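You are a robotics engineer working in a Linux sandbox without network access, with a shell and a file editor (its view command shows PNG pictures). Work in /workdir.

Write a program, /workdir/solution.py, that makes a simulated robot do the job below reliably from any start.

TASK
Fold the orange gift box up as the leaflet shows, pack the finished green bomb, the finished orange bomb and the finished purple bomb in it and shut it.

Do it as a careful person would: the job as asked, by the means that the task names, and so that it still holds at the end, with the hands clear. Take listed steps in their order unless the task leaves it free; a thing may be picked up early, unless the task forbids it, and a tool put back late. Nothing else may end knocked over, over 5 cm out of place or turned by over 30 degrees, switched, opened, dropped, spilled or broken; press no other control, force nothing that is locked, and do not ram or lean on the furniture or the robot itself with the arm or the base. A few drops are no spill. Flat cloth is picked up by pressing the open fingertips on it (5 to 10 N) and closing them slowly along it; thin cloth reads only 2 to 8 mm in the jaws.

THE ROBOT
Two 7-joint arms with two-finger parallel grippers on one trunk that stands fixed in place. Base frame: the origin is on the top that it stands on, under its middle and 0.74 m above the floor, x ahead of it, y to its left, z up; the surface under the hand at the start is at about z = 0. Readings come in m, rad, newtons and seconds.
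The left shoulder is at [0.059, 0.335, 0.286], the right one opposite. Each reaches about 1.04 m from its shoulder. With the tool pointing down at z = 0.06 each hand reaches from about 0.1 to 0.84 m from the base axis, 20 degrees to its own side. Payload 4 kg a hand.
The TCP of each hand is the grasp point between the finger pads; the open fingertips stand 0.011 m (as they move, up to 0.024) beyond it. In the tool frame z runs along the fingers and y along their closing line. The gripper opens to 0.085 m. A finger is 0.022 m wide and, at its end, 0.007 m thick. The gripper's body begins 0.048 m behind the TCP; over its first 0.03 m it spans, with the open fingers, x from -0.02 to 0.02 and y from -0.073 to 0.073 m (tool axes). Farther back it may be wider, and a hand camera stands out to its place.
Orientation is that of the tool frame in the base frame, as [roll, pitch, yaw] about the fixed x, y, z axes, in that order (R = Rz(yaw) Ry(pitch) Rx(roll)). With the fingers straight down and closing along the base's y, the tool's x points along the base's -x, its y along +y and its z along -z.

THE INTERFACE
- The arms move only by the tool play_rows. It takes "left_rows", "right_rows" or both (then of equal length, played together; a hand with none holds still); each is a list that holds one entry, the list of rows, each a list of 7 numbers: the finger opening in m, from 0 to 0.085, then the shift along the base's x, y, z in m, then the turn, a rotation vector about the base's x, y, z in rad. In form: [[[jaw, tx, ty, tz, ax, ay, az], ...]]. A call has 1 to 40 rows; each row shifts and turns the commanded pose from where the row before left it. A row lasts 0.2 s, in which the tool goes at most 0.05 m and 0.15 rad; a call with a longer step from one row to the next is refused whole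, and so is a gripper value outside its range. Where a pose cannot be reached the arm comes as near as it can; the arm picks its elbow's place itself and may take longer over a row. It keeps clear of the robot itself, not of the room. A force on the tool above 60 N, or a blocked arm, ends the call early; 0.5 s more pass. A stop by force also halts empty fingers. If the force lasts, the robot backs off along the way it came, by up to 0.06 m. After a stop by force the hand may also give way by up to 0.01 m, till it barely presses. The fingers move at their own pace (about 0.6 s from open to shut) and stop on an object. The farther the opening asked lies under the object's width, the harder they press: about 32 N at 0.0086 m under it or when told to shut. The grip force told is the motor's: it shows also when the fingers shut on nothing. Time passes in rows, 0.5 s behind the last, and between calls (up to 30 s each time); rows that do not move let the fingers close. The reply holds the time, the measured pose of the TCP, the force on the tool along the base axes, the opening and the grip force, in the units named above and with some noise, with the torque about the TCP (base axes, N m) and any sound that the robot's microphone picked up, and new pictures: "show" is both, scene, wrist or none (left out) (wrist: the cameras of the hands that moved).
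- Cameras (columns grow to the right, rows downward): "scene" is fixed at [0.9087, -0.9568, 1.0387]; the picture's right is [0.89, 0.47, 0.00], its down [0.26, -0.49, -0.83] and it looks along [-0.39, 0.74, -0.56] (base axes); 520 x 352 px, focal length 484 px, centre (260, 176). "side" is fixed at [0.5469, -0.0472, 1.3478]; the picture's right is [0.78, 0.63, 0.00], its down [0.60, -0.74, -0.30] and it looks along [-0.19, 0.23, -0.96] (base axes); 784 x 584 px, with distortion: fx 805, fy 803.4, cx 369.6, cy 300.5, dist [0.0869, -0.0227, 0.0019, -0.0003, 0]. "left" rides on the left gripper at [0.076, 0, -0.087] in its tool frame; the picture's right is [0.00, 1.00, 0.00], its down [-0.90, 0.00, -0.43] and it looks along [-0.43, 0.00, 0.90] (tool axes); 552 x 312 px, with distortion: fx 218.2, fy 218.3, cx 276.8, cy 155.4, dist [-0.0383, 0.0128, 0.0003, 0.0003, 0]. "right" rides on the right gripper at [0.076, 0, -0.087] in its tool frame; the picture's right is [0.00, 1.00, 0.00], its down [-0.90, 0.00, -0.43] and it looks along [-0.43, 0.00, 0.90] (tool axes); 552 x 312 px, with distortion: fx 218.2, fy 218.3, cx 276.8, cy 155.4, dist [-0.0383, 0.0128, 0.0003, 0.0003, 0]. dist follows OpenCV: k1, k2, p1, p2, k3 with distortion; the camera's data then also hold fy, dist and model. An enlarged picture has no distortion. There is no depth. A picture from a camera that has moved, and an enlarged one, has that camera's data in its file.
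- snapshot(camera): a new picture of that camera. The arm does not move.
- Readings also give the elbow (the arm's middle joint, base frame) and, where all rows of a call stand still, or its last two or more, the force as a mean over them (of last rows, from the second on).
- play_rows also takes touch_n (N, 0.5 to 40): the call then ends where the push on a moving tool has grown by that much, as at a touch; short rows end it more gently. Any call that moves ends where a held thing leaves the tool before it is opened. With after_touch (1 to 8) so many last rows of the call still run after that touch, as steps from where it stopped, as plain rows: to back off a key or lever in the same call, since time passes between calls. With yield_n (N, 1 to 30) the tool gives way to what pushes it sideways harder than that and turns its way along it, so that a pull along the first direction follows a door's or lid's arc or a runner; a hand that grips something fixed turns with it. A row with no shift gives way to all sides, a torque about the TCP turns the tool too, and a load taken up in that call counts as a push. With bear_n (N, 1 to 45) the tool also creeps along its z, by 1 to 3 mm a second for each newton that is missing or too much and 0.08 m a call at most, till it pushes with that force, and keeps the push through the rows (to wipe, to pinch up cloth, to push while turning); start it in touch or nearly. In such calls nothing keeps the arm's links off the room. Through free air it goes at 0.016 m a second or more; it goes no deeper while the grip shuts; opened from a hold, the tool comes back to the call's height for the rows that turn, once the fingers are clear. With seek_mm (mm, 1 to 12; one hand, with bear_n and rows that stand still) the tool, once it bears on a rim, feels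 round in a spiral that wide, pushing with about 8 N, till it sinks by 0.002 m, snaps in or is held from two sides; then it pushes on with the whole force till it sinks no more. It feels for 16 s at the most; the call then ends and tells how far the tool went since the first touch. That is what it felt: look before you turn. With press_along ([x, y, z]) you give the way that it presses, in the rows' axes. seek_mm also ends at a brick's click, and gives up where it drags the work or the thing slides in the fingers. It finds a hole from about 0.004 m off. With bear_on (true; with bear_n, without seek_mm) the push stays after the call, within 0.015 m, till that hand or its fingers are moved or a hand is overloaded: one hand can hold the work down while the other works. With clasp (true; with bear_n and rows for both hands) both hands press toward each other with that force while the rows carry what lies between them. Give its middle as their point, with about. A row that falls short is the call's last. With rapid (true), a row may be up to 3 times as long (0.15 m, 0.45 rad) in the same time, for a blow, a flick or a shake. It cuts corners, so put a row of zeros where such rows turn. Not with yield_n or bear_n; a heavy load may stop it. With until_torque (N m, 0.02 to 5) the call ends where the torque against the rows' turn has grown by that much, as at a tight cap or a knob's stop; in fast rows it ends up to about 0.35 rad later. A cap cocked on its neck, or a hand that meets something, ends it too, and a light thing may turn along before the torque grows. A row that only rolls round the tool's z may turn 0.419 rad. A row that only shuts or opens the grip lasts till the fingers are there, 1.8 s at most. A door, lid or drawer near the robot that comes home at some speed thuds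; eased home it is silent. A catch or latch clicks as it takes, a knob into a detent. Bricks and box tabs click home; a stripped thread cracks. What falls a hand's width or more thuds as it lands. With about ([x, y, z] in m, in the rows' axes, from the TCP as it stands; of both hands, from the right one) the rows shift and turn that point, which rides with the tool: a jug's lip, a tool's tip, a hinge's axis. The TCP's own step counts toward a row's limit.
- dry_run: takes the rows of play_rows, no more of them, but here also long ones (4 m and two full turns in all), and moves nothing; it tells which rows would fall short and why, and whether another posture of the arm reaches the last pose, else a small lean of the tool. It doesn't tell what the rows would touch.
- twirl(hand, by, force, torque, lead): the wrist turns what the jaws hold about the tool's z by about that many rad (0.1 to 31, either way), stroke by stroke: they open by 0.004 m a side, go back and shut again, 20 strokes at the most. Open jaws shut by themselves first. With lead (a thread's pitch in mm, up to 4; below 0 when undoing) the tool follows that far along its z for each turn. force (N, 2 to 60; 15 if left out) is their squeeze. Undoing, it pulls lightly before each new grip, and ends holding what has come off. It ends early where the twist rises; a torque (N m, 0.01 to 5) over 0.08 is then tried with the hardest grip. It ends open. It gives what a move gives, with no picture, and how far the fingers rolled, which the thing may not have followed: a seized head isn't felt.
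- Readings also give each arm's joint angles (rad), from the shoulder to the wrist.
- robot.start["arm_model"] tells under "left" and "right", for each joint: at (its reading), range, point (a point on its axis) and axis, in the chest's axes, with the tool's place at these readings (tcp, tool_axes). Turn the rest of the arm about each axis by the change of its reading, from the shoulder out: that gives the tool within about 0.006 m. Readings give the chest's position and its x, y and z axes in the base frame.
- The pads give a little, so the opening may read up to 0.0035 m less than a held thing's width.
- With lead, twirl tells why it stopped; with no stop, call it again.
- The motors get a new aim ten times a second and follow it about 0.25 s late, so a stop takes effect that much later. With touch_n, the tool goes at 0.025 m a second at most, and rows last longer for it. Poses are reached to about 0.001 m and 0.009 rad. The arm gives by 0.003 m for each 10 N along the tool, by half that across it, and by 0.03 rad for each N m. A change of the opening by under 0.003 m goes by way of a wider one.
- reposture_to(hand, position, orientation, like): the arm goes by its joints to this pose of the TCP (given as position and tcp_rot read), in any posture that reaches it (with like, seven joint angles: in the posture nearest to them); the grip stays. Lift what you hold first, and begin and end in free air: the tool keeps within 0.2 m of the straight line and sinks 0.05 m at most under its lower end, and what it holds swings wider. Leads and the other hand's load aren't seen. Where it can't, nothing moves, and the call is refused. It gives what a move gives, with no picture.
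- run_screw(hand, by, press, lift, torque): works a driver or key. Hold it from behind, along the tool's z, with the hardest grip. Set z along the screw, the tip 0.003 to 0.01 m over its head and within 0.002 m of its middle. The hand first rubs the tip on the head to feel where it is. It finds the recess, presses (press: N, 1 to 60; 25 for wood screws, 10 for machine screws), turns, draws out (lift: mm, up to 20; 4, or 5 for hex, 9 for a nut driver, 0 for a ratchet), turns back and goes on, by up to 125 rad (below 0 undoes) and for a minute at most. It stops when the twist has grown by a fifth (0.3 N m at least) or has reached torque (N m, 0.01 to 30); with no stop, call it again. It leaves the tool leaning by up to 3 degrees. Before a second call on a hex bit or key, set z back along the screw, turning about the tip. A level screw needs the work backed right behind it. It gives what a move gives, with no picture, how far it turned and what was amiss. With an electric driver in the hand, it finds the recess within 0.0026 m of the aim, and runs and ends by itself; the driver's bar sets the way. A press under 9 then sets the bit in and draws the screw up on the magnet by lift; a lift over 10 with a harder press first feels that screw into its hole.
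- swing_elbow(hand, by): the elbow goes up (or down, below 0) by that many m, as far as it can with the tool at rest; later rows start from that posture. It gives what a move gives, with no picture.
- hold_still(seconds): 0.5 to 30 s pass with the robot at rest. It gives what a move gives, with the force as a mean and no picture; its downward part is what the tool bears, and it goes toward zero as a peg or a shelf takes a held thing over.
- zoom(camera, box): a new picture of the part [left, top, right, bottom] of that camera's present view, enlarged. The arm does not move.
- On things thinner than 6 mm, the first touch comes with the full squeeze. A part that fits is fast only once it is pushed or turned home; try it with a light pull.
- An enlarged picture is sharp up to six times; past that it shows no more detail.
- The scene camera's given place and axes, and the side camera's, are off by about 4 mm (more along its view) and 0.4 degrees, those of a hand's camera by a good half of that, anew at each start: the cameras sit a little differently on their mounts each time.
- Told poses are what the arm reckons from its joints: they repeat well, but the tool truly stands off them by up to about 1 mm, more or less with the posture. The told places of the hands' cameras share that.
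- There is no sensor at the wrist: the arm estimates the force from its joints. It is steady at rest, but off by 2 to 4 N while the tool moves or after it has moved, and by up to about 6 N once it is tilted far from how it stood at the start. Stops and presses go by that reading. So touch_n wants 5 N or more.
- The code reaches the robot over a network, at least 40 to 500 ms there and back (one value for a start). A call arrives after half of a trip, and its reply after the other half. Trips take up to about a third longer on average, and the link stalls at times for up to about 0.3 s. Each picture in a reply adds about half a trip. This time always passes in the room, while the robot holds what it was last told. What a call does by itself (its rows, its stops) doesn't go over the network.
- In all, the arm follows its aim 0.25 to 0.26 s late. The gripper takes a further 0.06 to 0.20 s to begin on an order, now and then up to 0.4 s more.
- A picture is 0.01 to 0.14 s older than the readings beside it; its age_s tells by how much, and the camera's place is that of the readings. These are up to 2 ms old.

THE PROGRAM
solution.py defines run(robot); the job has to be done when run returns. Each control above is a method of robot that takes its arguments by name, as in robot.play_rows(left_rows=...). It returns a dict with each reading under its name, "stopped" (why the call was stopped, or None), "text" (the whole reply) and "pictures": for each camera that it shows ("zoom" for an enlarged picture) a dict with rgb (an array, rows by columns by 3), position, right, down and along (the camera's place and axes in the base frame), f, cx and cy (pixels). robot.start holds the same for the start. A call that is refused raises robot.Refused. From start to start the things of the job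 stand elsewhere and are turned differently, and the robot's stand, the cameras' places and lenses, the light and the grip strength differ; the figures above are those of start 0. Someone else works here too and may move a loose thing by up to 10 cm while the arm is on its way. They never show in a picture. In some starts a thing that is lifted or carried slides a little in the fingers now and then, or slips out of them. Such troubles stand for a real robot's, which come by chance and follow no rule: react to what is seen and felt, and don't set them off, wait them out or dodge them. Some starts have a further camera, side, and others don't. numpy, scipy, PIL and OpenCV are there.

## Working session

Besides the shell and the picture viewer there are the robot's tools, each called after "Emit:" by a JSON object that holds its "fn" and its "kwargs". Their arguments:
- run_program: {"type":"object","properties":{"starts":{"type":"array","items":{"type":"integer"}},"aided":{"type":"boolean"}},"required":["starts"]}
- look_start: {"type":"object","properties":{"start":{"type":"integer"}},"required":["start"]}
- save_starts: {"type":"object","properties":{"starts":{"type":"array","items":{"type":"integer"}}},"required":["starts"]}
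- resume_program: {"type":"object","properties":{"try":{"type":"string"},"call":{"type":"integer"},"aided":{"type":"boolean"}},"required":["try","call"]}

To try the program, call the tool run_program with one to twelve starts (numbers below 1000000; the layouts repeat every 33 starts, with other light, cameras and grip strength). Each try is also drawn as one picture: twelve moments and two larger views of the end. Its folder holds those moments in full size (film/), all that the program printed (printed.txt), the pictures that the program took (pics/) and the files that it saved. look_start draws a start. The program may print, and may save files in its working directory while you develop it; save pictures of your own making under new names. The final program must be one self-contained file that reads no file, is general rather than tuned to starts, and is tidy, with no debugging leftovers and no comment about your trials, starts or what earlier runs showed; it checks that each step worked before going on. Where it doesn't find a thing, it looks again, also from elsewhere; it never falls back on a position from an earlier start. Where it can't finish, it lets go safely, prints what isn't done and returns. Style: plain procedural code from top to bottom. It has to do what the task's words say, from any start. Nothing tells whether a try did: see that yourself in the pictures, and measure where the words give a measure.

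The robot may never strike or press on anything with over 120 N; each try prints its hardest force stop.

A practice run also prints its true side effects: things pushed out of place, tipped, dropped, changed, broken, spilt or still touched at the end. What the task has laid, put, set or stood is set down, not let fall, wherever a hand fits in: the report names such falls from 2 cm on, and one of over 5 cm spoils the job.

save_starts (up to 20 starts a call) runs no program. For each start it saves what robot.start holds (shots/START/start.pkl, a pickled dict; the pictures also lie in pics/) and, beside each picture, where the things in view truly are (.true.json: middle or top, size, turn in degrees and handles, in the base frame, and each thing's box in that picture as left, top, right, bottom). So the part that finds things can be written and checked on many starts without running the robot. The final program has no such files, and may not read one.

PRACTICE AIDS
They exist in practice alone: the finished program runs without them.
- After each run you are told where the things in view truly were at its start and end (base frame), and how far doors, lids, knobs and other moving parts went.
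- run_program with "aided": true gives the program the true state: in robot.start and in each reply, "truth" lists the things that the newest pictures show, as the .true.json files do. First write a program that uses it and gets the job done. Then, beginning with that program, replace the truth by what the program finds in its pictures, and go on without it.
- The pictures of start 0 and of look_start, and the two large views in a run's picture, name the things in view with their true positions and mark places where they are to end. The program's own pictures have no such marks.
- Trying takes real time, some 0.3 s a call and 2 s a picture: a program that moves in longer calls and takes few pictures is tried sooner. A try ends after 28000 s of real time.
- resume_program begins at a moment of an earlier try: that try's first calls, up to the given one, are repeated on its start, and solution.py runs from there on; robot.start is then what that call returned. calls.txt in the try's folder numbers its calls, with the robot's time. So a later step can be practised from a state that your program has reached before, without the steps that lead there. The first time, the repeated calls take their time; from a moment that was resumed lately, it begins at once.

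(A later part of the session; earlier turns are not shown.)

```bash
cd /workdir && cat src/d_fold.py src/g_main.py
```

```text
# ---------------------------------------------------------------- folding
# In these steps `side` is the side of the box that the working hand comes from; the other hand holds the box.

def lift_edge(hand, edge, length, squeeze):
    """Crease a flat flap by pressing a fingertip against its end and raising it, first a little and then far.

    edge(r, z) is the pose with the finger's side r from the crease and z over the table."""
    move(hand, [edge(length + 8, 100), edge(length + 8, 30), edge(length + 8, 10)])
    level = np.clip(tip(hand)[2], -2.5, 2) if touch(hand, edge(length + 8, -6)) else -3
    dbg('touched', hand)
    r, path = length - squeeze, []
    for top, rest in ((14, 4), (46, 16)):
        arc = [edge(r * cos(a), level + r * sin(a)) for a in range(2, top + 1, 2)]
        path += [(edge(length + 6, level - 1.5), 2), (edge(r, level - 1.5), 5), (edge(r, level + 1), 2)] + arc + [(arc[-1], 8)]
        path += arc[-2:rest // 2 - 2:-1] + [(edge(length + 8, level + r * sin(rest)), 6), edge(length + 8, level + 3)]
    move(hand, path)
    dbg('lifted', hand)


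def front_edge(side, camera, r, z):
    """The finger against the front wall's end, with the hand's camera to the front (1) or to the back (-1)."""
    return at(side, 40, -51 - r, z, -90 * camera, fwd=1.5, x=-11 * camera)


def hold_back_wall(side):
    hand, pose = arm(-side), at(-side, -30, 100, 0, yaw=0, lean=30)
    hold_down(hand, pose, [shifted(pose, dz=100)])


def crease_front_wall(side, camera, squeeze):
    edge = partial(front_edge, side, camera)
    lift_edge(arm(side), edge, 68, squeeze)
    move(arm(side), [edge(76, 100), ready(side)])


def crease_back_wall(side, camera):
    """Curl the floor up by the front wall while the back wall is held down."""
    def curl(floor):
        wall, overlap = 18 + 1.25 * floor, np.interp(floor, [0, 20], [16, 22])
        return edge(102 * cos(floor) - 102 + 66 * cos(wall), max(102 * sin(floor) + 68 * sin(wall) - overlap, 4))

    edge = partial(front_edge, side, camera)
    path = [curl(a) for a in range(0, 58, 3)]
    move(arm(side), [edge(80, 100), edge(80, 20), edge(76, 4)] + path + [(path[-1], 5)] + path[:6:-2] + [edge(75, 100), ready(side)])


def hold_side_flap(side, X, lean, swung):
    """Press the other hand's side flap down, X off the middle; the hand leans outward and is swung toward the front."""
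    axes = turn(z=side * swung) @ at(-side, 0, 0, 0, 0, lean)[1]
    pose = world_pose(to_world([-side * X, 0, 0]), axes, 72)
    hold_down(arm(-side), pose, [shifted(pose, dz=130)], 42)


def behind_wall(wing, camera, X, Y, Z, back=0):
    """The finger behind the back wall on the side `wing`, with the hand's camera inward (1) or outward (-1)."""
    return at(wing, X, Y, Z, 90 + 90 * camera, 10, -back, y=-7 * camera)


def stand_back_wall(side, wing, camera):
    """Swing the back wall and the lid up by the root of a wing of the lid."""
    def push(a):
        return pose(110, 51 + 164 * cos(a), 160 * sin(a) - 24) if a <= 80 else pose(110, 52 + 136 * cos(a), 2 + 136 * sin(a))

    pose = partial(behind_wall, wing, camera)
    travel({arm(side): pose(115, 222, 190)})
    move(arm(side), [pose(115, 222, 190), pose(110, 226, 130), pose(110, 226, 16)]
         + [push(a) for a in range(14, 123, 4)] + [push(a) for a in range(114, 49, -8)] + [pose(112, 222, 110)])
    dbg('stood', arm(side))


def fold_back_wall(side, wing, camera, top):
    """Fold the back wall far over, so that it springs back to upright."""
    def push(a):
        return pose(50, 52 + 52 * cos(a), 2 + 52 * sin(a), np.interp(a, [110, 150], [20, 10]))

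    hand, pose = arm(side), partial(behind_wall, wing, camera)
    under = [pose(60, 215, 30), pose(50, 150, 35, 5), pose(50, 100, 45, 15)]
    travel({hand: pose(112, 222, 110)})
    move(hand, [pose(112, 222, 110), pose(112, 222, 30), under[0]]
         + [(stop, 5) for stop in under[1:] + [push(90)]] + [push(a) for a in [*range(95, 131, 5), *np.linspace(132, top, 10)]])
    wait(22)
    dbg('held', hand)
    move(hand, [push(a) for a in np.arange(top - 3, 89, -6)] + under[:0:-1] + [pose(60, 170, 130), pose(60, 170, 260)])
    travel({hand: ready(side)})


def fold_front_wall(side, camera, top):
    """Fold the front wall far over. Where the wall faces the trunk, the hand works on its far half, with the camera to the back."""
    def pose(Y, Z, fwd=0):
        return at(side, 30 if camera > 0 else -55, Y, Z, -90 * camera, fwd=fwd, x=-11 * camera)

    def push(a):
        along, height = (52 * cos(a), 2 + 52 * sin(a)) if a > 90 else (65 * cos(a), max(68 * sin(a) - 16, 4))
        return pose(-52 - along, height, np.interp(a, [40, 90, 150], [0, 0, 12] if camera > 0 else [0, 12, 27]))

    hand = arm(side)
    move(hand, [pose(-132, 130), pose(-132, 40), pose(-132, 4)] + [push(a) for a in [*range(12, 139, 6), *np.linspace(140, top, 7)]])
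    wait(22)
    dbg('held', hand)
    move(hand, [push(a) for a in np.arange(top, 60, -12)] + [pose(-100 if camera > 0 else -120, 130), ready(side)])


def hold_floor(side, X=20, gap=66, lean=0):
    """Reach into the box from the front with the other hand and press its floor down, X off the middle."""
    pose = at(-side, X, 3, 0, lean=lean, fwd=16, gap=gap)
    hold_down(arm(-side), pose, [at(-side, X + 20, -80, 170, fwd=16, gap=gap), backed(pose, 100)], 42)


def fold_ear(side, end, top):
    """Sweep the ear of the back (end 1) or front (end -1) wall into the box and press it over.

    The fingertip pushes near the ear's foot, so that the wall is not tipped, and the hand lies low to pass the lid's wing."""
    def pose(X, Y, a=0):
        fwd = np.interp(a, [20, 110], [-5, 22] if end > 0 else [5, 0])
        yaw = np.interp(a, [100, 150], [-90, -110]) if end > 0 else -90
        return at(side, X, end * Y, np.interp(a, [60, 110], [13, 15]), yaw, np.interp(a, [60, 110], [55, 50]), fwd)

    def push(a):
        along, off = np.interp(a, [0, 30, 80, 150], [36, 36, 32, 36]), 11 * abs(cos(a)) + 4.5 * abs(sin(a)) + 1.25
        return pose(104 + along * cos(a) + off * sin(a), 51 - along * sin(a) + off * cos(a), a)

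    hand = arm(side)
    move(hand, [pose(178, 20), pose(175, 104), pose(137, 104), (pose(137, 75), 2)] + [push(a) for a in np.linspace(0, top, 15)])
    wait(6)
    dbg('ear', hand)
    move(hand, [push(a) for a in np.linspace(top - 15, 80, 5)] + [pose(178, 20, 60)])


def fold_ears(side, tops):
    """Fold the ears of one side; tops maps an ear's end to the angle that it is pressed over to."""
    hand, beside = arm(side), at(side, 190, -10, 110, lean=50, fwd=10)
    move(hand, [beside])
    for end, top in tops.items():
        fold_ear(side, end, top)
    move(hand, [beside, ready(side)])


def square_front_wall(side):
    """Push the front wall in until its ears stand on the floor."""
    def pose(X, Y, Z):
        return at(side, X, Y, Z, lean=50, fwd=12)

    move(arm(side), [pose(170, -70, 110), pose(135, -95, 50), pose(92, -85, 50), (pose(92, -61, 50), 6), (pose(92, -61, 50), 5),
                     (pose(92, -85, 50), 5), pose(170, -85, 110), ready(side)])


def square_back_wall(side, to):
    """Set the back wall to this angle by pinching the lid's wing."""
    def pose(back, Z, gap):
        return at(side, 132 + 0.27 * (Z - 124), 51 + Z * cos(back) - (Z - 68) * sin(angle('lid')), Z, yaw=0, lean=15, fwd=to - 90, gap=gap)

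    now = min(max(angle('back') + 5, 65), to)
    move(arm(side), [at(side, 190, 10, 220, yaw=0, lean=15, gap=85), pose(now, 200, 85), pose(now, 124, 85), (pose(to, 124, 0), 12),
                     (pose(to, 124, 0), 6), (pose(to, 124, 30), 8), pose(to, 200, 40), at(side, 190, 10, 220, yaw=0, lean=15), ready(side)])


def crease_side(side, squeeze):
    def edge(r, z):
        return at(side, 107 + r, -22, z, 180, lean=-1.5, x=11)

    lift_edge(arm(side), edge, 141.5, squeeze)
    move(arm(side), [edge(155, 130), ready(side)])


def roll_side(side, sprung):
    """Stand a creased side flap up (or catch one that has sprung out again) and roll its inner wall over the ears."""
    def rolling(roll, out=0, up=0):
        """The inner finger bears on the inner wall; from 90 degrees on the outer one backs the outer wall."""
        d = np.interp(roll, [0, 90, 150, 180], [42, 44, 44, 35])
        X = 107 - 5.9 * sin(roll / 2) - d * sin(roll) + 1.25 * cos(roll)
        Z = 69.75 + 5.9 * cos(roll / 2) + d * cos(roll) + 1.25 * sin(roll)
        lean = np.interp(roll, [0, 30, 80, 145, 165], [0, 0, 28, 8, 0])
        corner = np.interp(roll + lean, [0, 45, 70, 90, 110], [13, 11, 7, 4, 0])
        gap = np.interp(roll, [0, 40, 80], [0, 70, 76]) if roll <= 80 else (108.5 + np.interp(roll, [80, 120], [10, 0]) - X) / cos(lean)
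        return at(side, X + out, -10, Z + up, lean=lean, gap=gap, y=gap / 2 + corner)

    hand, S.clicked = arm(side), False
    if sprung:
        move(hand, [rolling(90, 70, 90), rolling(90, 70, 3), (rolling(90, 0, 5), 10)])
    else:
        move(hand, [at(side, 270, -10, 130), at(side, 270, -10, 10)]
             + [at(side, 107 + 137 * cos(a), -10, max(137 * sin(a) - 22, 6), y=13) for a in range(8, 89, 4)])
        dbg('edge', hand)
        move(hand, [rolling(a) for a in range(10, 81, 10)])
    for rolls in (range(90, 121, 10), range(130, 151, 5), range(155, 166, 5)):
        move(hand, [rolling(a) for a in rolls])
    dbg('rolled', hand)


def straddle_side(side):
    move(arm(side), [at(side, 104, -10, 130, gap=40), at(side, 100, -10, 33, gap=40)])


def seat_tab(side):
    """Pinch a rolled side wall, ever lower, and draw it down until its tab clicks into the slot; then press its top."""
    hand = arm(side)
    for Z in (33, 23, 14):
        move(hand, [(at(side, 104, -10, Z, gap=14), 3), (at(side, 104, -10, Z), 8)])
        move(hand, [(at(side, 104, -10, Z - 9), 5)])
        dbg('down', hand)
        if S.clicked and S.rehearsal is None:
            break
    move(hand, [(at(side, 104, -10, Z - 9, gap=20), 3), at(side, 104, -10, 86, gap=20), (at(side, 102, -10, 82), 3), (at(side, 102, -10, 66), 8)])
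    dbg('pressed', hand)
    move(hand, [(at(side, 102, -10, 86), 2), at(side, 104, -10, 110), at(side, 150, -50, 160), ready(side)])


def fold_wing(side, top):
    """Sweep a wing of the lid forward and press it over, so that it stays turned inward."""
    def pose(X, Y):
        return at(side, X, Y, 112, lean=52, fwd=10)

    def push(a):
        along, off = 47, 11 * abs(cos(a)) + 4.5 * abs(sin(a)) + 1.25
        return pose(96.3 + along * cos(a) + off * sin(a), 51 - along * sin(a) + off * cos(a))

    hand = arm(side)
    move(hand, [pose(200, 0), pose(195, 95), pose(150, 95)] + [push(a) for a in np.linspace(-20, top, 16)])
    wait(5)
    move(hand, [push(a) for a in np.arange(top - 13, 70, -13)] + [pose(200, -10), ready(side)])


def crease_tuck(side, back=58, forward=35):
    """Pinch the tuck and bend it forward while the lid goes back."""
    def grip(share, gap=0., s=14):
        lid, a = -back * share, forward * share
        axes = turn(z=S.box[2]) @ turn(x=a) @ turn(y=side * 15) @ pointing_down(0 if side > 0 else 180)
        return world_pose(to_world([side * 42, 51 - 98.9 * sin(lid) - s * sin(a), 69.45 + 98.9 * cos(lid) + s * cos(a)]), axes, gap)

    hand, aside = arm(side), at(side, 200, -10, 270, yaw=0, lean=15)
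    move(hand, [aside, grip(0, 50, 85), grip(0, 50), (grip(0), 5)])
    move(hand, [grip(share) for share in np.linspace(0.05, 1, 20)])
    wait(12)
    dbg('bent', hand)
    move(hand, [grip(share) for share in np.linspace(0.95, 0.5, 8)] + [(grip(0.5, 50), 4), grip(0.5, 50, 85), aside, ready(side)])


# ---------------------------------------------------------------- the job

def held(hold, steps, hoped):
    """Hold the box down, see where exactly it lies, do the steps, let go and see whether the creases have come to the hoped angles."""
    before = S.box
    hold[0](*hold[1:])
    S.hoped = {'floor': 0} if angle('floor') > 4 else {}
    look([other(S.holder[0])])
    if apart(before, S.box) > 11:
        raise Failed('the box is no longer where it was')
    S.hoped = hoped
    for step, *arguments in steps:
        step(*arguments)
    let_go()
    look()


def withdraw():
    """Draw the hands back and up: first the working one, opened a little, then the one that holds the box down."""
    holder, S.holder = S.holder and S.holder[0], None
    for hand in sorted(HANDS, key=lambda hand: hand == holder):
        for away in (lambda pose: pose, lambda pose: backed(pose, 70 * (pose[0][2] < 200)), high, high):
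            sync(hand)
            try:
                move(hand, [(away(shifted(S.aim[hand], gap=min(measured(hand)[2] + 4 * (hand != holder), 85))), 3)], step=15, roughly=True)
            except Failed as why:
                dbg_log('withdraw', hand, why)
                continue
    go_home()


def until(done, what, attempt, tries=4):
    """Repeat an attempt, which is told its number, until its result is seen. Places where an arm fell short are shunned meanwhile."""
    for number in range(tries):
        if done():
            break
        try:
            attempt(number)
        except Failed as why:
            print(f'Trouble in {what}: {why}')
            dbg('FAILED %s: %s' % (what, why))
            S.too_tight += [S.box] * ('reach' in str(why))
            withdraw()
            look_from_above()
        dbg('== ' + what)
    S.too_tight = []
    if not done():
        raise Failed(what)


def ears(sides, ends, to):
    return {('ear', side, end): to for side in sides for end in ends}


def on_both_sides(rooms, work):
    """Do some work on one side of the box and on the other, first where there is more room."""
    first = roomiest(rooms)
    work(first)
    work(-first)


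def raise_walls():
    """Crease the front and the back wall and stand them up, each from the side that has more room."""
    creasing = {(side, camera): room_for([(hold_back_wall, side), (crease_front_wall, side, camera, 6), (crease_back_wall, side, camera)],
                                         [{}] + [{'floor': a, 'back': a, 'front': 18 + a / 4} for a in (25, 55)])
                for camera in (1, -1) for side in SIDES}
    holds = (175, 25, 0), (175, 38, 30), (215, 25, 30), (215, 38, 0), (215, 38, -45)
    ways = [(1, 1, hold) for hold in holds[:2]] + [(-1, 1, holds[0])] + [(-1, -1, hold) for hold in holds[1:]]
    back = {(hold, side, side * wing, camera): room_for([(hold_side_flap, side, *hold), (stand_back_wall, side, side * wing, camera),
                                                         (fold_back_wall, side, side * wing, camera, 159)],
                                                        [{'back': 25}, {'back': 10}, {'back': 60}, {'back': 155, 'lid': -10}])
            for wing, camera, hold in ways for side in SIDES}
    front = {(hold, side, camera): room_for([(hold_side_flap, side, *hold), (fold_front_wall, side, camera, 158)], [{'back': 90}])
             for hold in holds for camera in (1, -1) for side in SIDES}

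    def side_for(stages, slack=22):
        make_room(all_of([room_for([], [S.angles])] + [any_of(rooms.values()) for rooms in stages]), slack)
        return roomiest(stages[0])

    def front_crease(number):
        side, camera = side_for([creasing, back], 5)
        dbg('front crease %d %d' % (side, camera))
        held((hold_back_wall, side), [(crease_front_wall, side, camera, 6 + 1.5 * number)], {'front': 19})

    def back_crease(number):
        side, camera = side_for([creasing, back])
        held((hold_back_wall, side), [(crease_back_wall, side, camera)], {'front': 22, 'back': 23, 'floor': 23})

    def back_wall(number):
        hold, side, *way = side_for([back])
        steps = [(stand_back_wall, side, *way)] * int(angle('back') < 50) + [(fold_back_wall, side, *way, 158 + 2 * number)]
        dbg('back wall %s %s %s' % (hold, side, way))
        held((hold_side_flap, side, *hold), steps, {'back': 92, 'lid': 0, **ears(SIDES, [1], -22)})

    def front_wall(number):
        S.angles['floor'] = 0
        hold, side, camera = side_for([front], 8)
        dbg('front wall %s %d %d' % (hold, side, camera))
        held((hold_side_flap, side, *hold), [(fold_front_wall, side, camera, 157 + 2 * number)], {'front': 89, **ears(SIDES, [-1], -13)})

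    until(lambda: angle('front') > 9, 'creasing the front wall', front_crease, 6)
    until(lambda: angle('back') > 11, 'creasing the back wall', back_crease)
    until(lambda: angle('back') > 86.5, 'standing the back wall up', back_wall)
    until(lambda: angle('front') > 82, 'standing the front wall up', front_wall)


def turn_ears_in():
    def room(side):
        return room_for([(hold_floor, side), (fold_ears, side, {1: 165, -1: 165})], [S.angles])

    def work(side):
        def open_ends():
            return [end for end in (1, -1) if angle(('ear', side, end)) < 78]

        def attempt(number):
            make_room(room(side))
            held((hold_floor, side), [(fold_ears, side, {end: 165 + 3 * number for end in open_ends()})],
                 {'front': 84, 'back': 83, **ears([side], (1, -1), 93)})

        until(lambda: not open_ends(), 'turning the ears in', attempt)

    on_both_sides({side: room(side) for side in SIDES}, work)


def side_wall_room(side):
    return room_for([(hold_floor, side, 36, 16, 4), (crease_side, side, 7), (square_front_wall, side), (square_back_wall, side, 88),
                     (roll_side, side, False), (seat_tab, side)], [S.angles, {**S.angles, ('outer', side): 50}])


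def make_side_wall(side):
    """Crease a side flap, set the front and back wall upright for it, and roll it over the ears until it is locked."""
    hold, room, outer, top, inner = (hold_floor, side, 36, 16, 4), side_wall_room(side), ('outer', side), ('top', side), ('inner', side)
    wall, aims, seatings = {outer: 90, top: 84, inner: 95}, [], []

    def crease(number):
        make_room(room)
        held(hold, [(crease_side, side, 7 + 1.5 * number)], {outer: 12, top: 3, inner: 3})

    def walls_square():
        return angle('front') > 85.5 and abs(angle('back') - 88.7) < 2.6

    def square(number):
        make_room(room, 14)
        aims.append(np.clip(aims[-1] + 88.7 - angle('back') if number else 88.5 + 0.4 * max(76 - angle('back'), 0), 81, 95))
        held(hold, [(square_front_wall, side)] * int(angle('front') < 87) + [(square_back_wall, side, aims[-1])], {'front': 89, 'back': 89})

    def standing():
        return angle(outer) > 80 and angle(top) + angle(inner) > 150

    def roll(number):
        for count in range(3):
            if not standing() and (not walls_square() or number + count == 0 and angle(('outer', -side)) < 80):
                square(count)
        make_room(room, 14)
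        seatings.append(standing())
        held(hold, [(straddle_side, side) if standing() else (roll_side, side, angle(top) + angle(inner) > 60), (seat_tab, side)], wall)

    until(lambda: folded(S.angles)[inner][:, 2].max() > 22, 'creasing a side flap', crease, 5)
    until(lambda: standing() and (S.clicked or sum(seatings) > 1), 'rolling a side wall', roll, 5)
    S.angles.update(wall)


def turn_wings_in():
    def room(side):
        return room_for([(hold_floor, side, 22, 50), (fold_wing, side, 171)], [S.angles])

    def work(side):
        def attempt(number):
            make_room(room(side))
            held((hold_floor, side, 22, 50), [(fold_wing, side, 171 + 2 * number)], {('wing', side): 100})

        until(lambda: angle(('wing', side)) > 80, 'turning a wing in', attempt)

    on_both_sides({side: room(side) for side in SIDES}, work)


def bend_tuck():
    def attempt(number):
        rooms = {side: room_for([(hold_floor, side, 22, 50), (crease_tuck, side)], [S.angles, {**S.angles, 'lid': -58}]) for side in SIDES}
        make_room(any_of(rooms.values()))
        side = roomiest(rooms)
        held((hold_floor, side, 22, 50), [(crease_tuck, side)], {'back': 87, 'lid': -24, 'tuck': 45})

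    until(lambda: angle('tuck') > 28, 'creasing the tuck', attempt, 3)


def shutting_rooms():
    return {(side, yaw): room_for([(bend_lid, side, -28, 45), (shut_lid, side, yaw, 25, 68)], [S.angles]) for yaw in (0, 180) for side in SIDES}


def pack_bombs():
    """Pack the bombs, if possible at a place where the box can also be shut."""
    for colour, place in (('green', 1), ('orange', -1), ('purple', 0)):
        def attempt(number):
            fallen = number and find_again(colour)[0]
            if not in_box(S.bombs[colour]):
                room = packing_room()
                both = all_of([room, any_of(shutting_rooms().values())])
                make_room(both if len(S.bombs) == 3 and best_place(both)[1] > 12 else room)
            if fallen:
                stand_up(colour)
            else:
                pack(colour, place)

        until(lambda: colour not in S.bombs, f'packing the {colour} bomb', attempt, 8)


def shut_box():
    def lid():
        return angle('lid') + angle('back') - 90

    def side_for(slack):
        make_room(any_of(rooms.values()), slack)
        return roomiest(rooms)

    def bend(number):
        side, _ = side_for(8)
        S.hoped = {'back': 90, 'lid': 28, 'tuck': 68}
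        bend_lid(side, lid(), angle('tuck'))
        look()

    def shut(number):
        until(lambda: lid() > 8 and angle('tuck') > 55, 'bending the lid forward', bend, 3)
        side, yaw = side_for(14)
        S.hoped = {'lid': 90, 'tuck': 88}
        dbg('shut %d %d' % (side, yaw))
        shut_lid(side, yaw, lid(), angle('tuck'))
        look()

    rooms = shutting_rooms()
    until(lambda: lid() > 83, 'shutting the lid', shut)


def run(robot):
    begin(robot)
    try:
        go_home()
        survey()
        raise_walls()
        turn_ears_in()
        on_both_sides({side: side_wall_room(side) for side in SIDES}, make_side_wall)
        turn_wings_in()
        bend_tuck()
        pack_bombs()
        shut_box()
        print('The box is folded, packed and shut.')
    except Failed as why:
        print('Not done:', why, 'and all that follows it.')
        withdraw()
    dbg_end()
```

```bash
cd /workdir && sed -n 52,110p src/d_place.py; cat ikm.py; cat ikg.py; cat mock2.py
```

```text
    run = np.clip((UPPER_ARM ** 2 - FOREARM ** 2 + length ** 2) / (2 * length), -UPPER_ARM, UPPER_ARM)
    return SHOULDER[hand] + run * out + up * np.sqrt((UPPER_ARM ** 2 - run ** 2) / (dot(up, up) + 1e-9))


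def reach_margin(hand, tcp, fingers, camera):
    """How far, in mm or quarter degrees, an arm with its elbow up is from the trunk and from the limits of its elbow and wrist."""
    wrist = tcp - WRIST_BACK * fingers
    shoulder, out = SHOULDER[hand][:2], (wrist - SHOULDER[hand])[..., :2]
    from_trunk = np.linalg.norm(shoulder + out * np.clip(-dot(shoulder, out) / (dot(out, out) + 1), 0, 1), axis=-1, keepdims=True)
    length, forearm = np.linalg.norm(wrist - SHOULDER[hand], axis=-1, keepdims=True), (wrist - elbow_for(hand, wrist)) / FOREARM
    bend = np.degrees(np.arccos(np.clip(dot(forearm, fingers), -1, 1)))
    roll = np.degrees(np.arccos(np.clip(dot(forearm, camera) / (sin(bend) + 1e-6), -1, 1)))
    ahead = np.maximum(wrist[..., :1] + 20, out[..., 1:] * np.sign(shoulder[1]))
    from_other = np.linalg.norm((wrist - SHOULDER[other(hand)])[..., :2], axis=-1, keepdims=True)
    return np.min([from_trunk - 70, from_other - 170, ahead, length - 250, 720 - length, 4 * (112 - bend), 4 * (bend - 8), 4 * (168 - roll)], 0)[..., 0]


def clearance(x, y, z, radius, obstacles):
    """How far balls stay from the obstacles; heights are known better and count more."""
    return np.min([np.maximum(on_map(distance, x, y) - radius, 3 * (z - height - radius)) for distance, height in obstacles], 0).min(-1)


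def hand_room(hand, tcp, axes, obstacles):
    """How much room a hand and its arm have at these places of the TCP."""
    return np.minimum(clearance(*np.moveaxis(hand_balls(tcp, axes), -1, 0), HAND_BALLS[:, 3], obstacles),
                      reach_margin(hand, tcp, axes[:, 2], axes[:, 0]))


def card_points(shapes):
    """Points along the card's edges, for each of these sets of crease angles."""
    return thinned(np.concatenate([along_outline(outline, 25)[0] for angles in shapes for outline in folded(angles).values()]), 20)


def card_room(boxes, card):
    """How far the card stays from other things; lying flat it passes under the robot."""
    room = clearance(*placed_at(card, boxes), card[:, 2], 5, S.things)
    raised = card[card[:, 2] > 14]
    return np.minimum(room, clearance(*placed_at(raised, boxes), raised[:, 2], -5, ROBOT_PARTS)) if len(raised) else room


def table_room(boxes, card, pressed=()):
    """How far the floor's middle, the spots that bear a load and, with some to spare, the card's middle lie from the table's edge."""
    filled = lattice((-90, 90), (-25, 25), [0]) if angle('tuck') > 28 else []
    support = np.array([[0, 10, 0], *filled, *pressed, card.mean(0)])
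    return (on_map(S.table, *placed_at(support, boxes)) - np.r_[np.full(len(support) - 1, 5), 42]).min(-1)


def ball_room(boxes, balls):
    return clearance(*placed_at(balls, boxes), balls[:, 2], balls[:, 3], S.things + ROBOT_PARTS)


def as_row(pose):
    """A pose as nine numbers of like weight: its TCP, the way of its fingers and the way to its camera."""
    return [*pose[0], *(300 * pose[1][:, 2]), *(100 * pose[1][:, 0])]


def from_rows(rows, boxes):
    """The TCPs, fingers and cameras of such rows in the base frame, for many poses of the box."""
    return [np.stack(np.broadcast_arrays(*placed_at(part, boxes * [shift, shift, 1]), part[:, 2]), -1)
import pickle,numpy as np,cv2
from scipy.spatial.transform import Rotation
AM=pickle.load(open('/workdir/shots/14/start.pkl','rb'))['arm_model']
AM={h:{k:np.array(v) for k,v in m.items()} for h,m in AM.items()}
def fk(h,q):
    m=AM[h]; R=np.eye(3); t=np.array([0,0,.2859]); P=[]; A=[]
    for a,p,d in zip(m['axis'],m['point'],q-m['at']):
        aw,pw=R@a,R@p+t; P.append(pw); A.append(aw); B=cv2.Rodrigues(aw*d)[0]; R=B@R; t=B@(t-pw)+pw
    tcp=R@m['tcp']+t; P=np.array(P); A=np.array(A)
    return tcp,R@m['tool_axes'].T,np.c_[np.cross(A,tcp-P),A].T,P
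def ik(h,q,p,ax,w=np.ones(7),k=0,home=None,it=3,kw=np.ones(7)):
    q=q.copy()
    for i in range(it):
        tcp,R,J,P=fk(h,q); e=np.r_[p-tcp,cv2.Rodrigues(ax@R.T)[0].ravel()]
        Jw=J*w; Ji=(w[:,None]*Jw.T)@np.linalg.inv(Jw@Jw.T+1e-5*np.eye(6)); dq=Ji@e
        if k and i==0: dq+=(np.eye(7)-Ji@J)@(k*kw*(home-q))
        q+=dq
    return q
import world
from sh import shots
from ikm import *
exec(open('solution.py').read().split('# ---- development only')[0])
np.set_printoptions(precision=0,suppress=True,linewidth=200)
def dbg_note(r): pass
def dbg(*a): pass
def replay(run,i,lay,f,h='left'):
    R=shots(run); r=R[i]; world.setup(globals(),lay); S.last=r['last']; S.aim={}; [sync(h) for h in HANDS]; S.box=R[i+1]['box']; S.angles=r['angles']
    global play
    st=dict(S.aim); rec=[]
    def play(keys,step=40,**k):
        if S.rehearsal is not None: return
        rows,ends,_=rows_for(unwound(keys),step); rec.append(rows); S.aim.update(ends)
    f(); q=np.array(S.last[h+'_joint angles']); p,ax=st[h][0]/1000,st[h][1]
    for n,rows in enumerate(rec):
        for j,r in enumerate(rows.get(h,[])):
            p=p+r[1:4]; ax=Rotation.from_rotvec(r[4:]).as_matrix()@ax; q=ik(h,q,p,ax); P=1000*fk(h,q)[3]
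            if j%3==1 and P[3][0]<0: print(n,j+1,'tcp',1000*p,'elbow',P[3],'wrist',P[5],'x-y %.0f'%(P[3][0]-P[3][1]),np.degrees(q))
print(179); replay('065_start179',112,14,lambda:travel({arm(s):ready(s) for s in SIDES}))
print(194); replay('065_start194',137,29,lambda:bend_lid(1,-27,42))
print(190); replay('065_start190',115,25,lambda:square_back_wall(1,88))
"""kinematic test of the whole flow on true layouts with noisy pushes: mock2.py N..."""
import sys,time,world,glob
src=open('mock.py').read()
exec(open('solution.py').read())
exec(src[src.index('class Mock'):src.index('def dbg_look')])
def dbg_look(*a): pass
rng=np.random.default_rng(int(__import__('os').environ.get('SEED',0))); OUT=[]; WORST={}; STAGE=['']
def log(*a): OUT.append(' '.join(' '.join(map(str,a)).split()))
def survey():
    keep=S.last,dict(S.aim); world.setup(globals(),N); S.last,S.aim=keep
    S.board=S.things[1][0]; S.leaflet=S.things[2][0] if len(S.things)>2 else disc(0,0,-1000); S.angles={}; S.hoped={}; note_things()
def follow(v,reach=0): S.angles={**S.angles,**S.hoped}; S.hoped={}; return True
def seek_bomb(v,c,near): return near,(0 if in_box(near) else .7)
def take_view(h): pass
_pb=push_blank
def push_blank(hand,axes,spot,normal,boxes):
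    _pb(hand,axes,spot,normal,boxes); d=offset(boxes[-1],boxes[0]); L=apart(boxes[-1],boxes[0])
    S.box=boxes[0]+d*[*[1-abs(rng.normal(0,.1))]*2,1.05-abs(rng.normal(0,.2))]+rng.normal(0,1,3)*[1,1,.3]*(1+.04*L)
    c=card_room(S.box[None],card_points([S.angles]))[0]
    if c<-3: log('  TOUCH %.0f'%c)
_rows=Mock.play_rows
def rows(s,**k):
    if S.table is not None:
      for h in HANDS:
        p,ax=s.p[h][0].copy(),s.p[h][1]
        for r in (k.get(h+'_rows') or [[]])[0]:
            p=p+r[1:4]; ax=Rotation.from_rotvec(r[4:]).as_matrix()@ax
            m=reach_margin(h,1000*p,ax[:,2],ax[:,0]); b=hand_balls(1000*p,ax); c=clearance(*b.T,HAND_BALLS[:,3],[t for t in S.things if t[1]>100]+ROBOT_PARTS)
            f=sys._getframe(1); names=[]
            while f: names.append(f.f_code.co_name); f=f.f_back
            who='<'.join([n for n in names if n not in('call','play','move','touch')][:2])
            for tag,v in(('reach',m),('hit',c)):
                if v<WORST.get((tag,who),(0,))[0]: WORST[tag,who]=round(float(v)),h[0],(1000*p).round()
    return _rows(s,**k)
Mock.play_rows=rows
for N in map(int,sys.argv[1:]):
    OUT.clear(); WORST.clear(); S.table=None; t=time.time(); print('==== layout',N,end=' '); run(Mock())
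    s=''
    for l in OUT:
        if l.startswith('room'): s+='\n  '+l.replace('. ',' ').replace('.]',']')+' '
        elif l.startswith('pushed'): s+='p'+(l[9:].split(']')[0].replace('. ',' ')+']' if __import__('os').environ.get('V') else '')
        elif l.startswith('carried'): s+='c'
        elif l.startswith('=='): s+=' '+l.split()[1][:5]+'-'+l.split()[-2][:4]
        elif 'TOUCH' in l or 'FAILED' in l or l.startswith(("grip","back wall")): s+=' ('+l+')'
    print(s[1:]); print('  cpu %.0f clock %.0f'%(time.time()-t,S.last['clock']),*['\n  ! %s %s %s'%(*k,v) for k,v in WORST.items()],flush=True)
```

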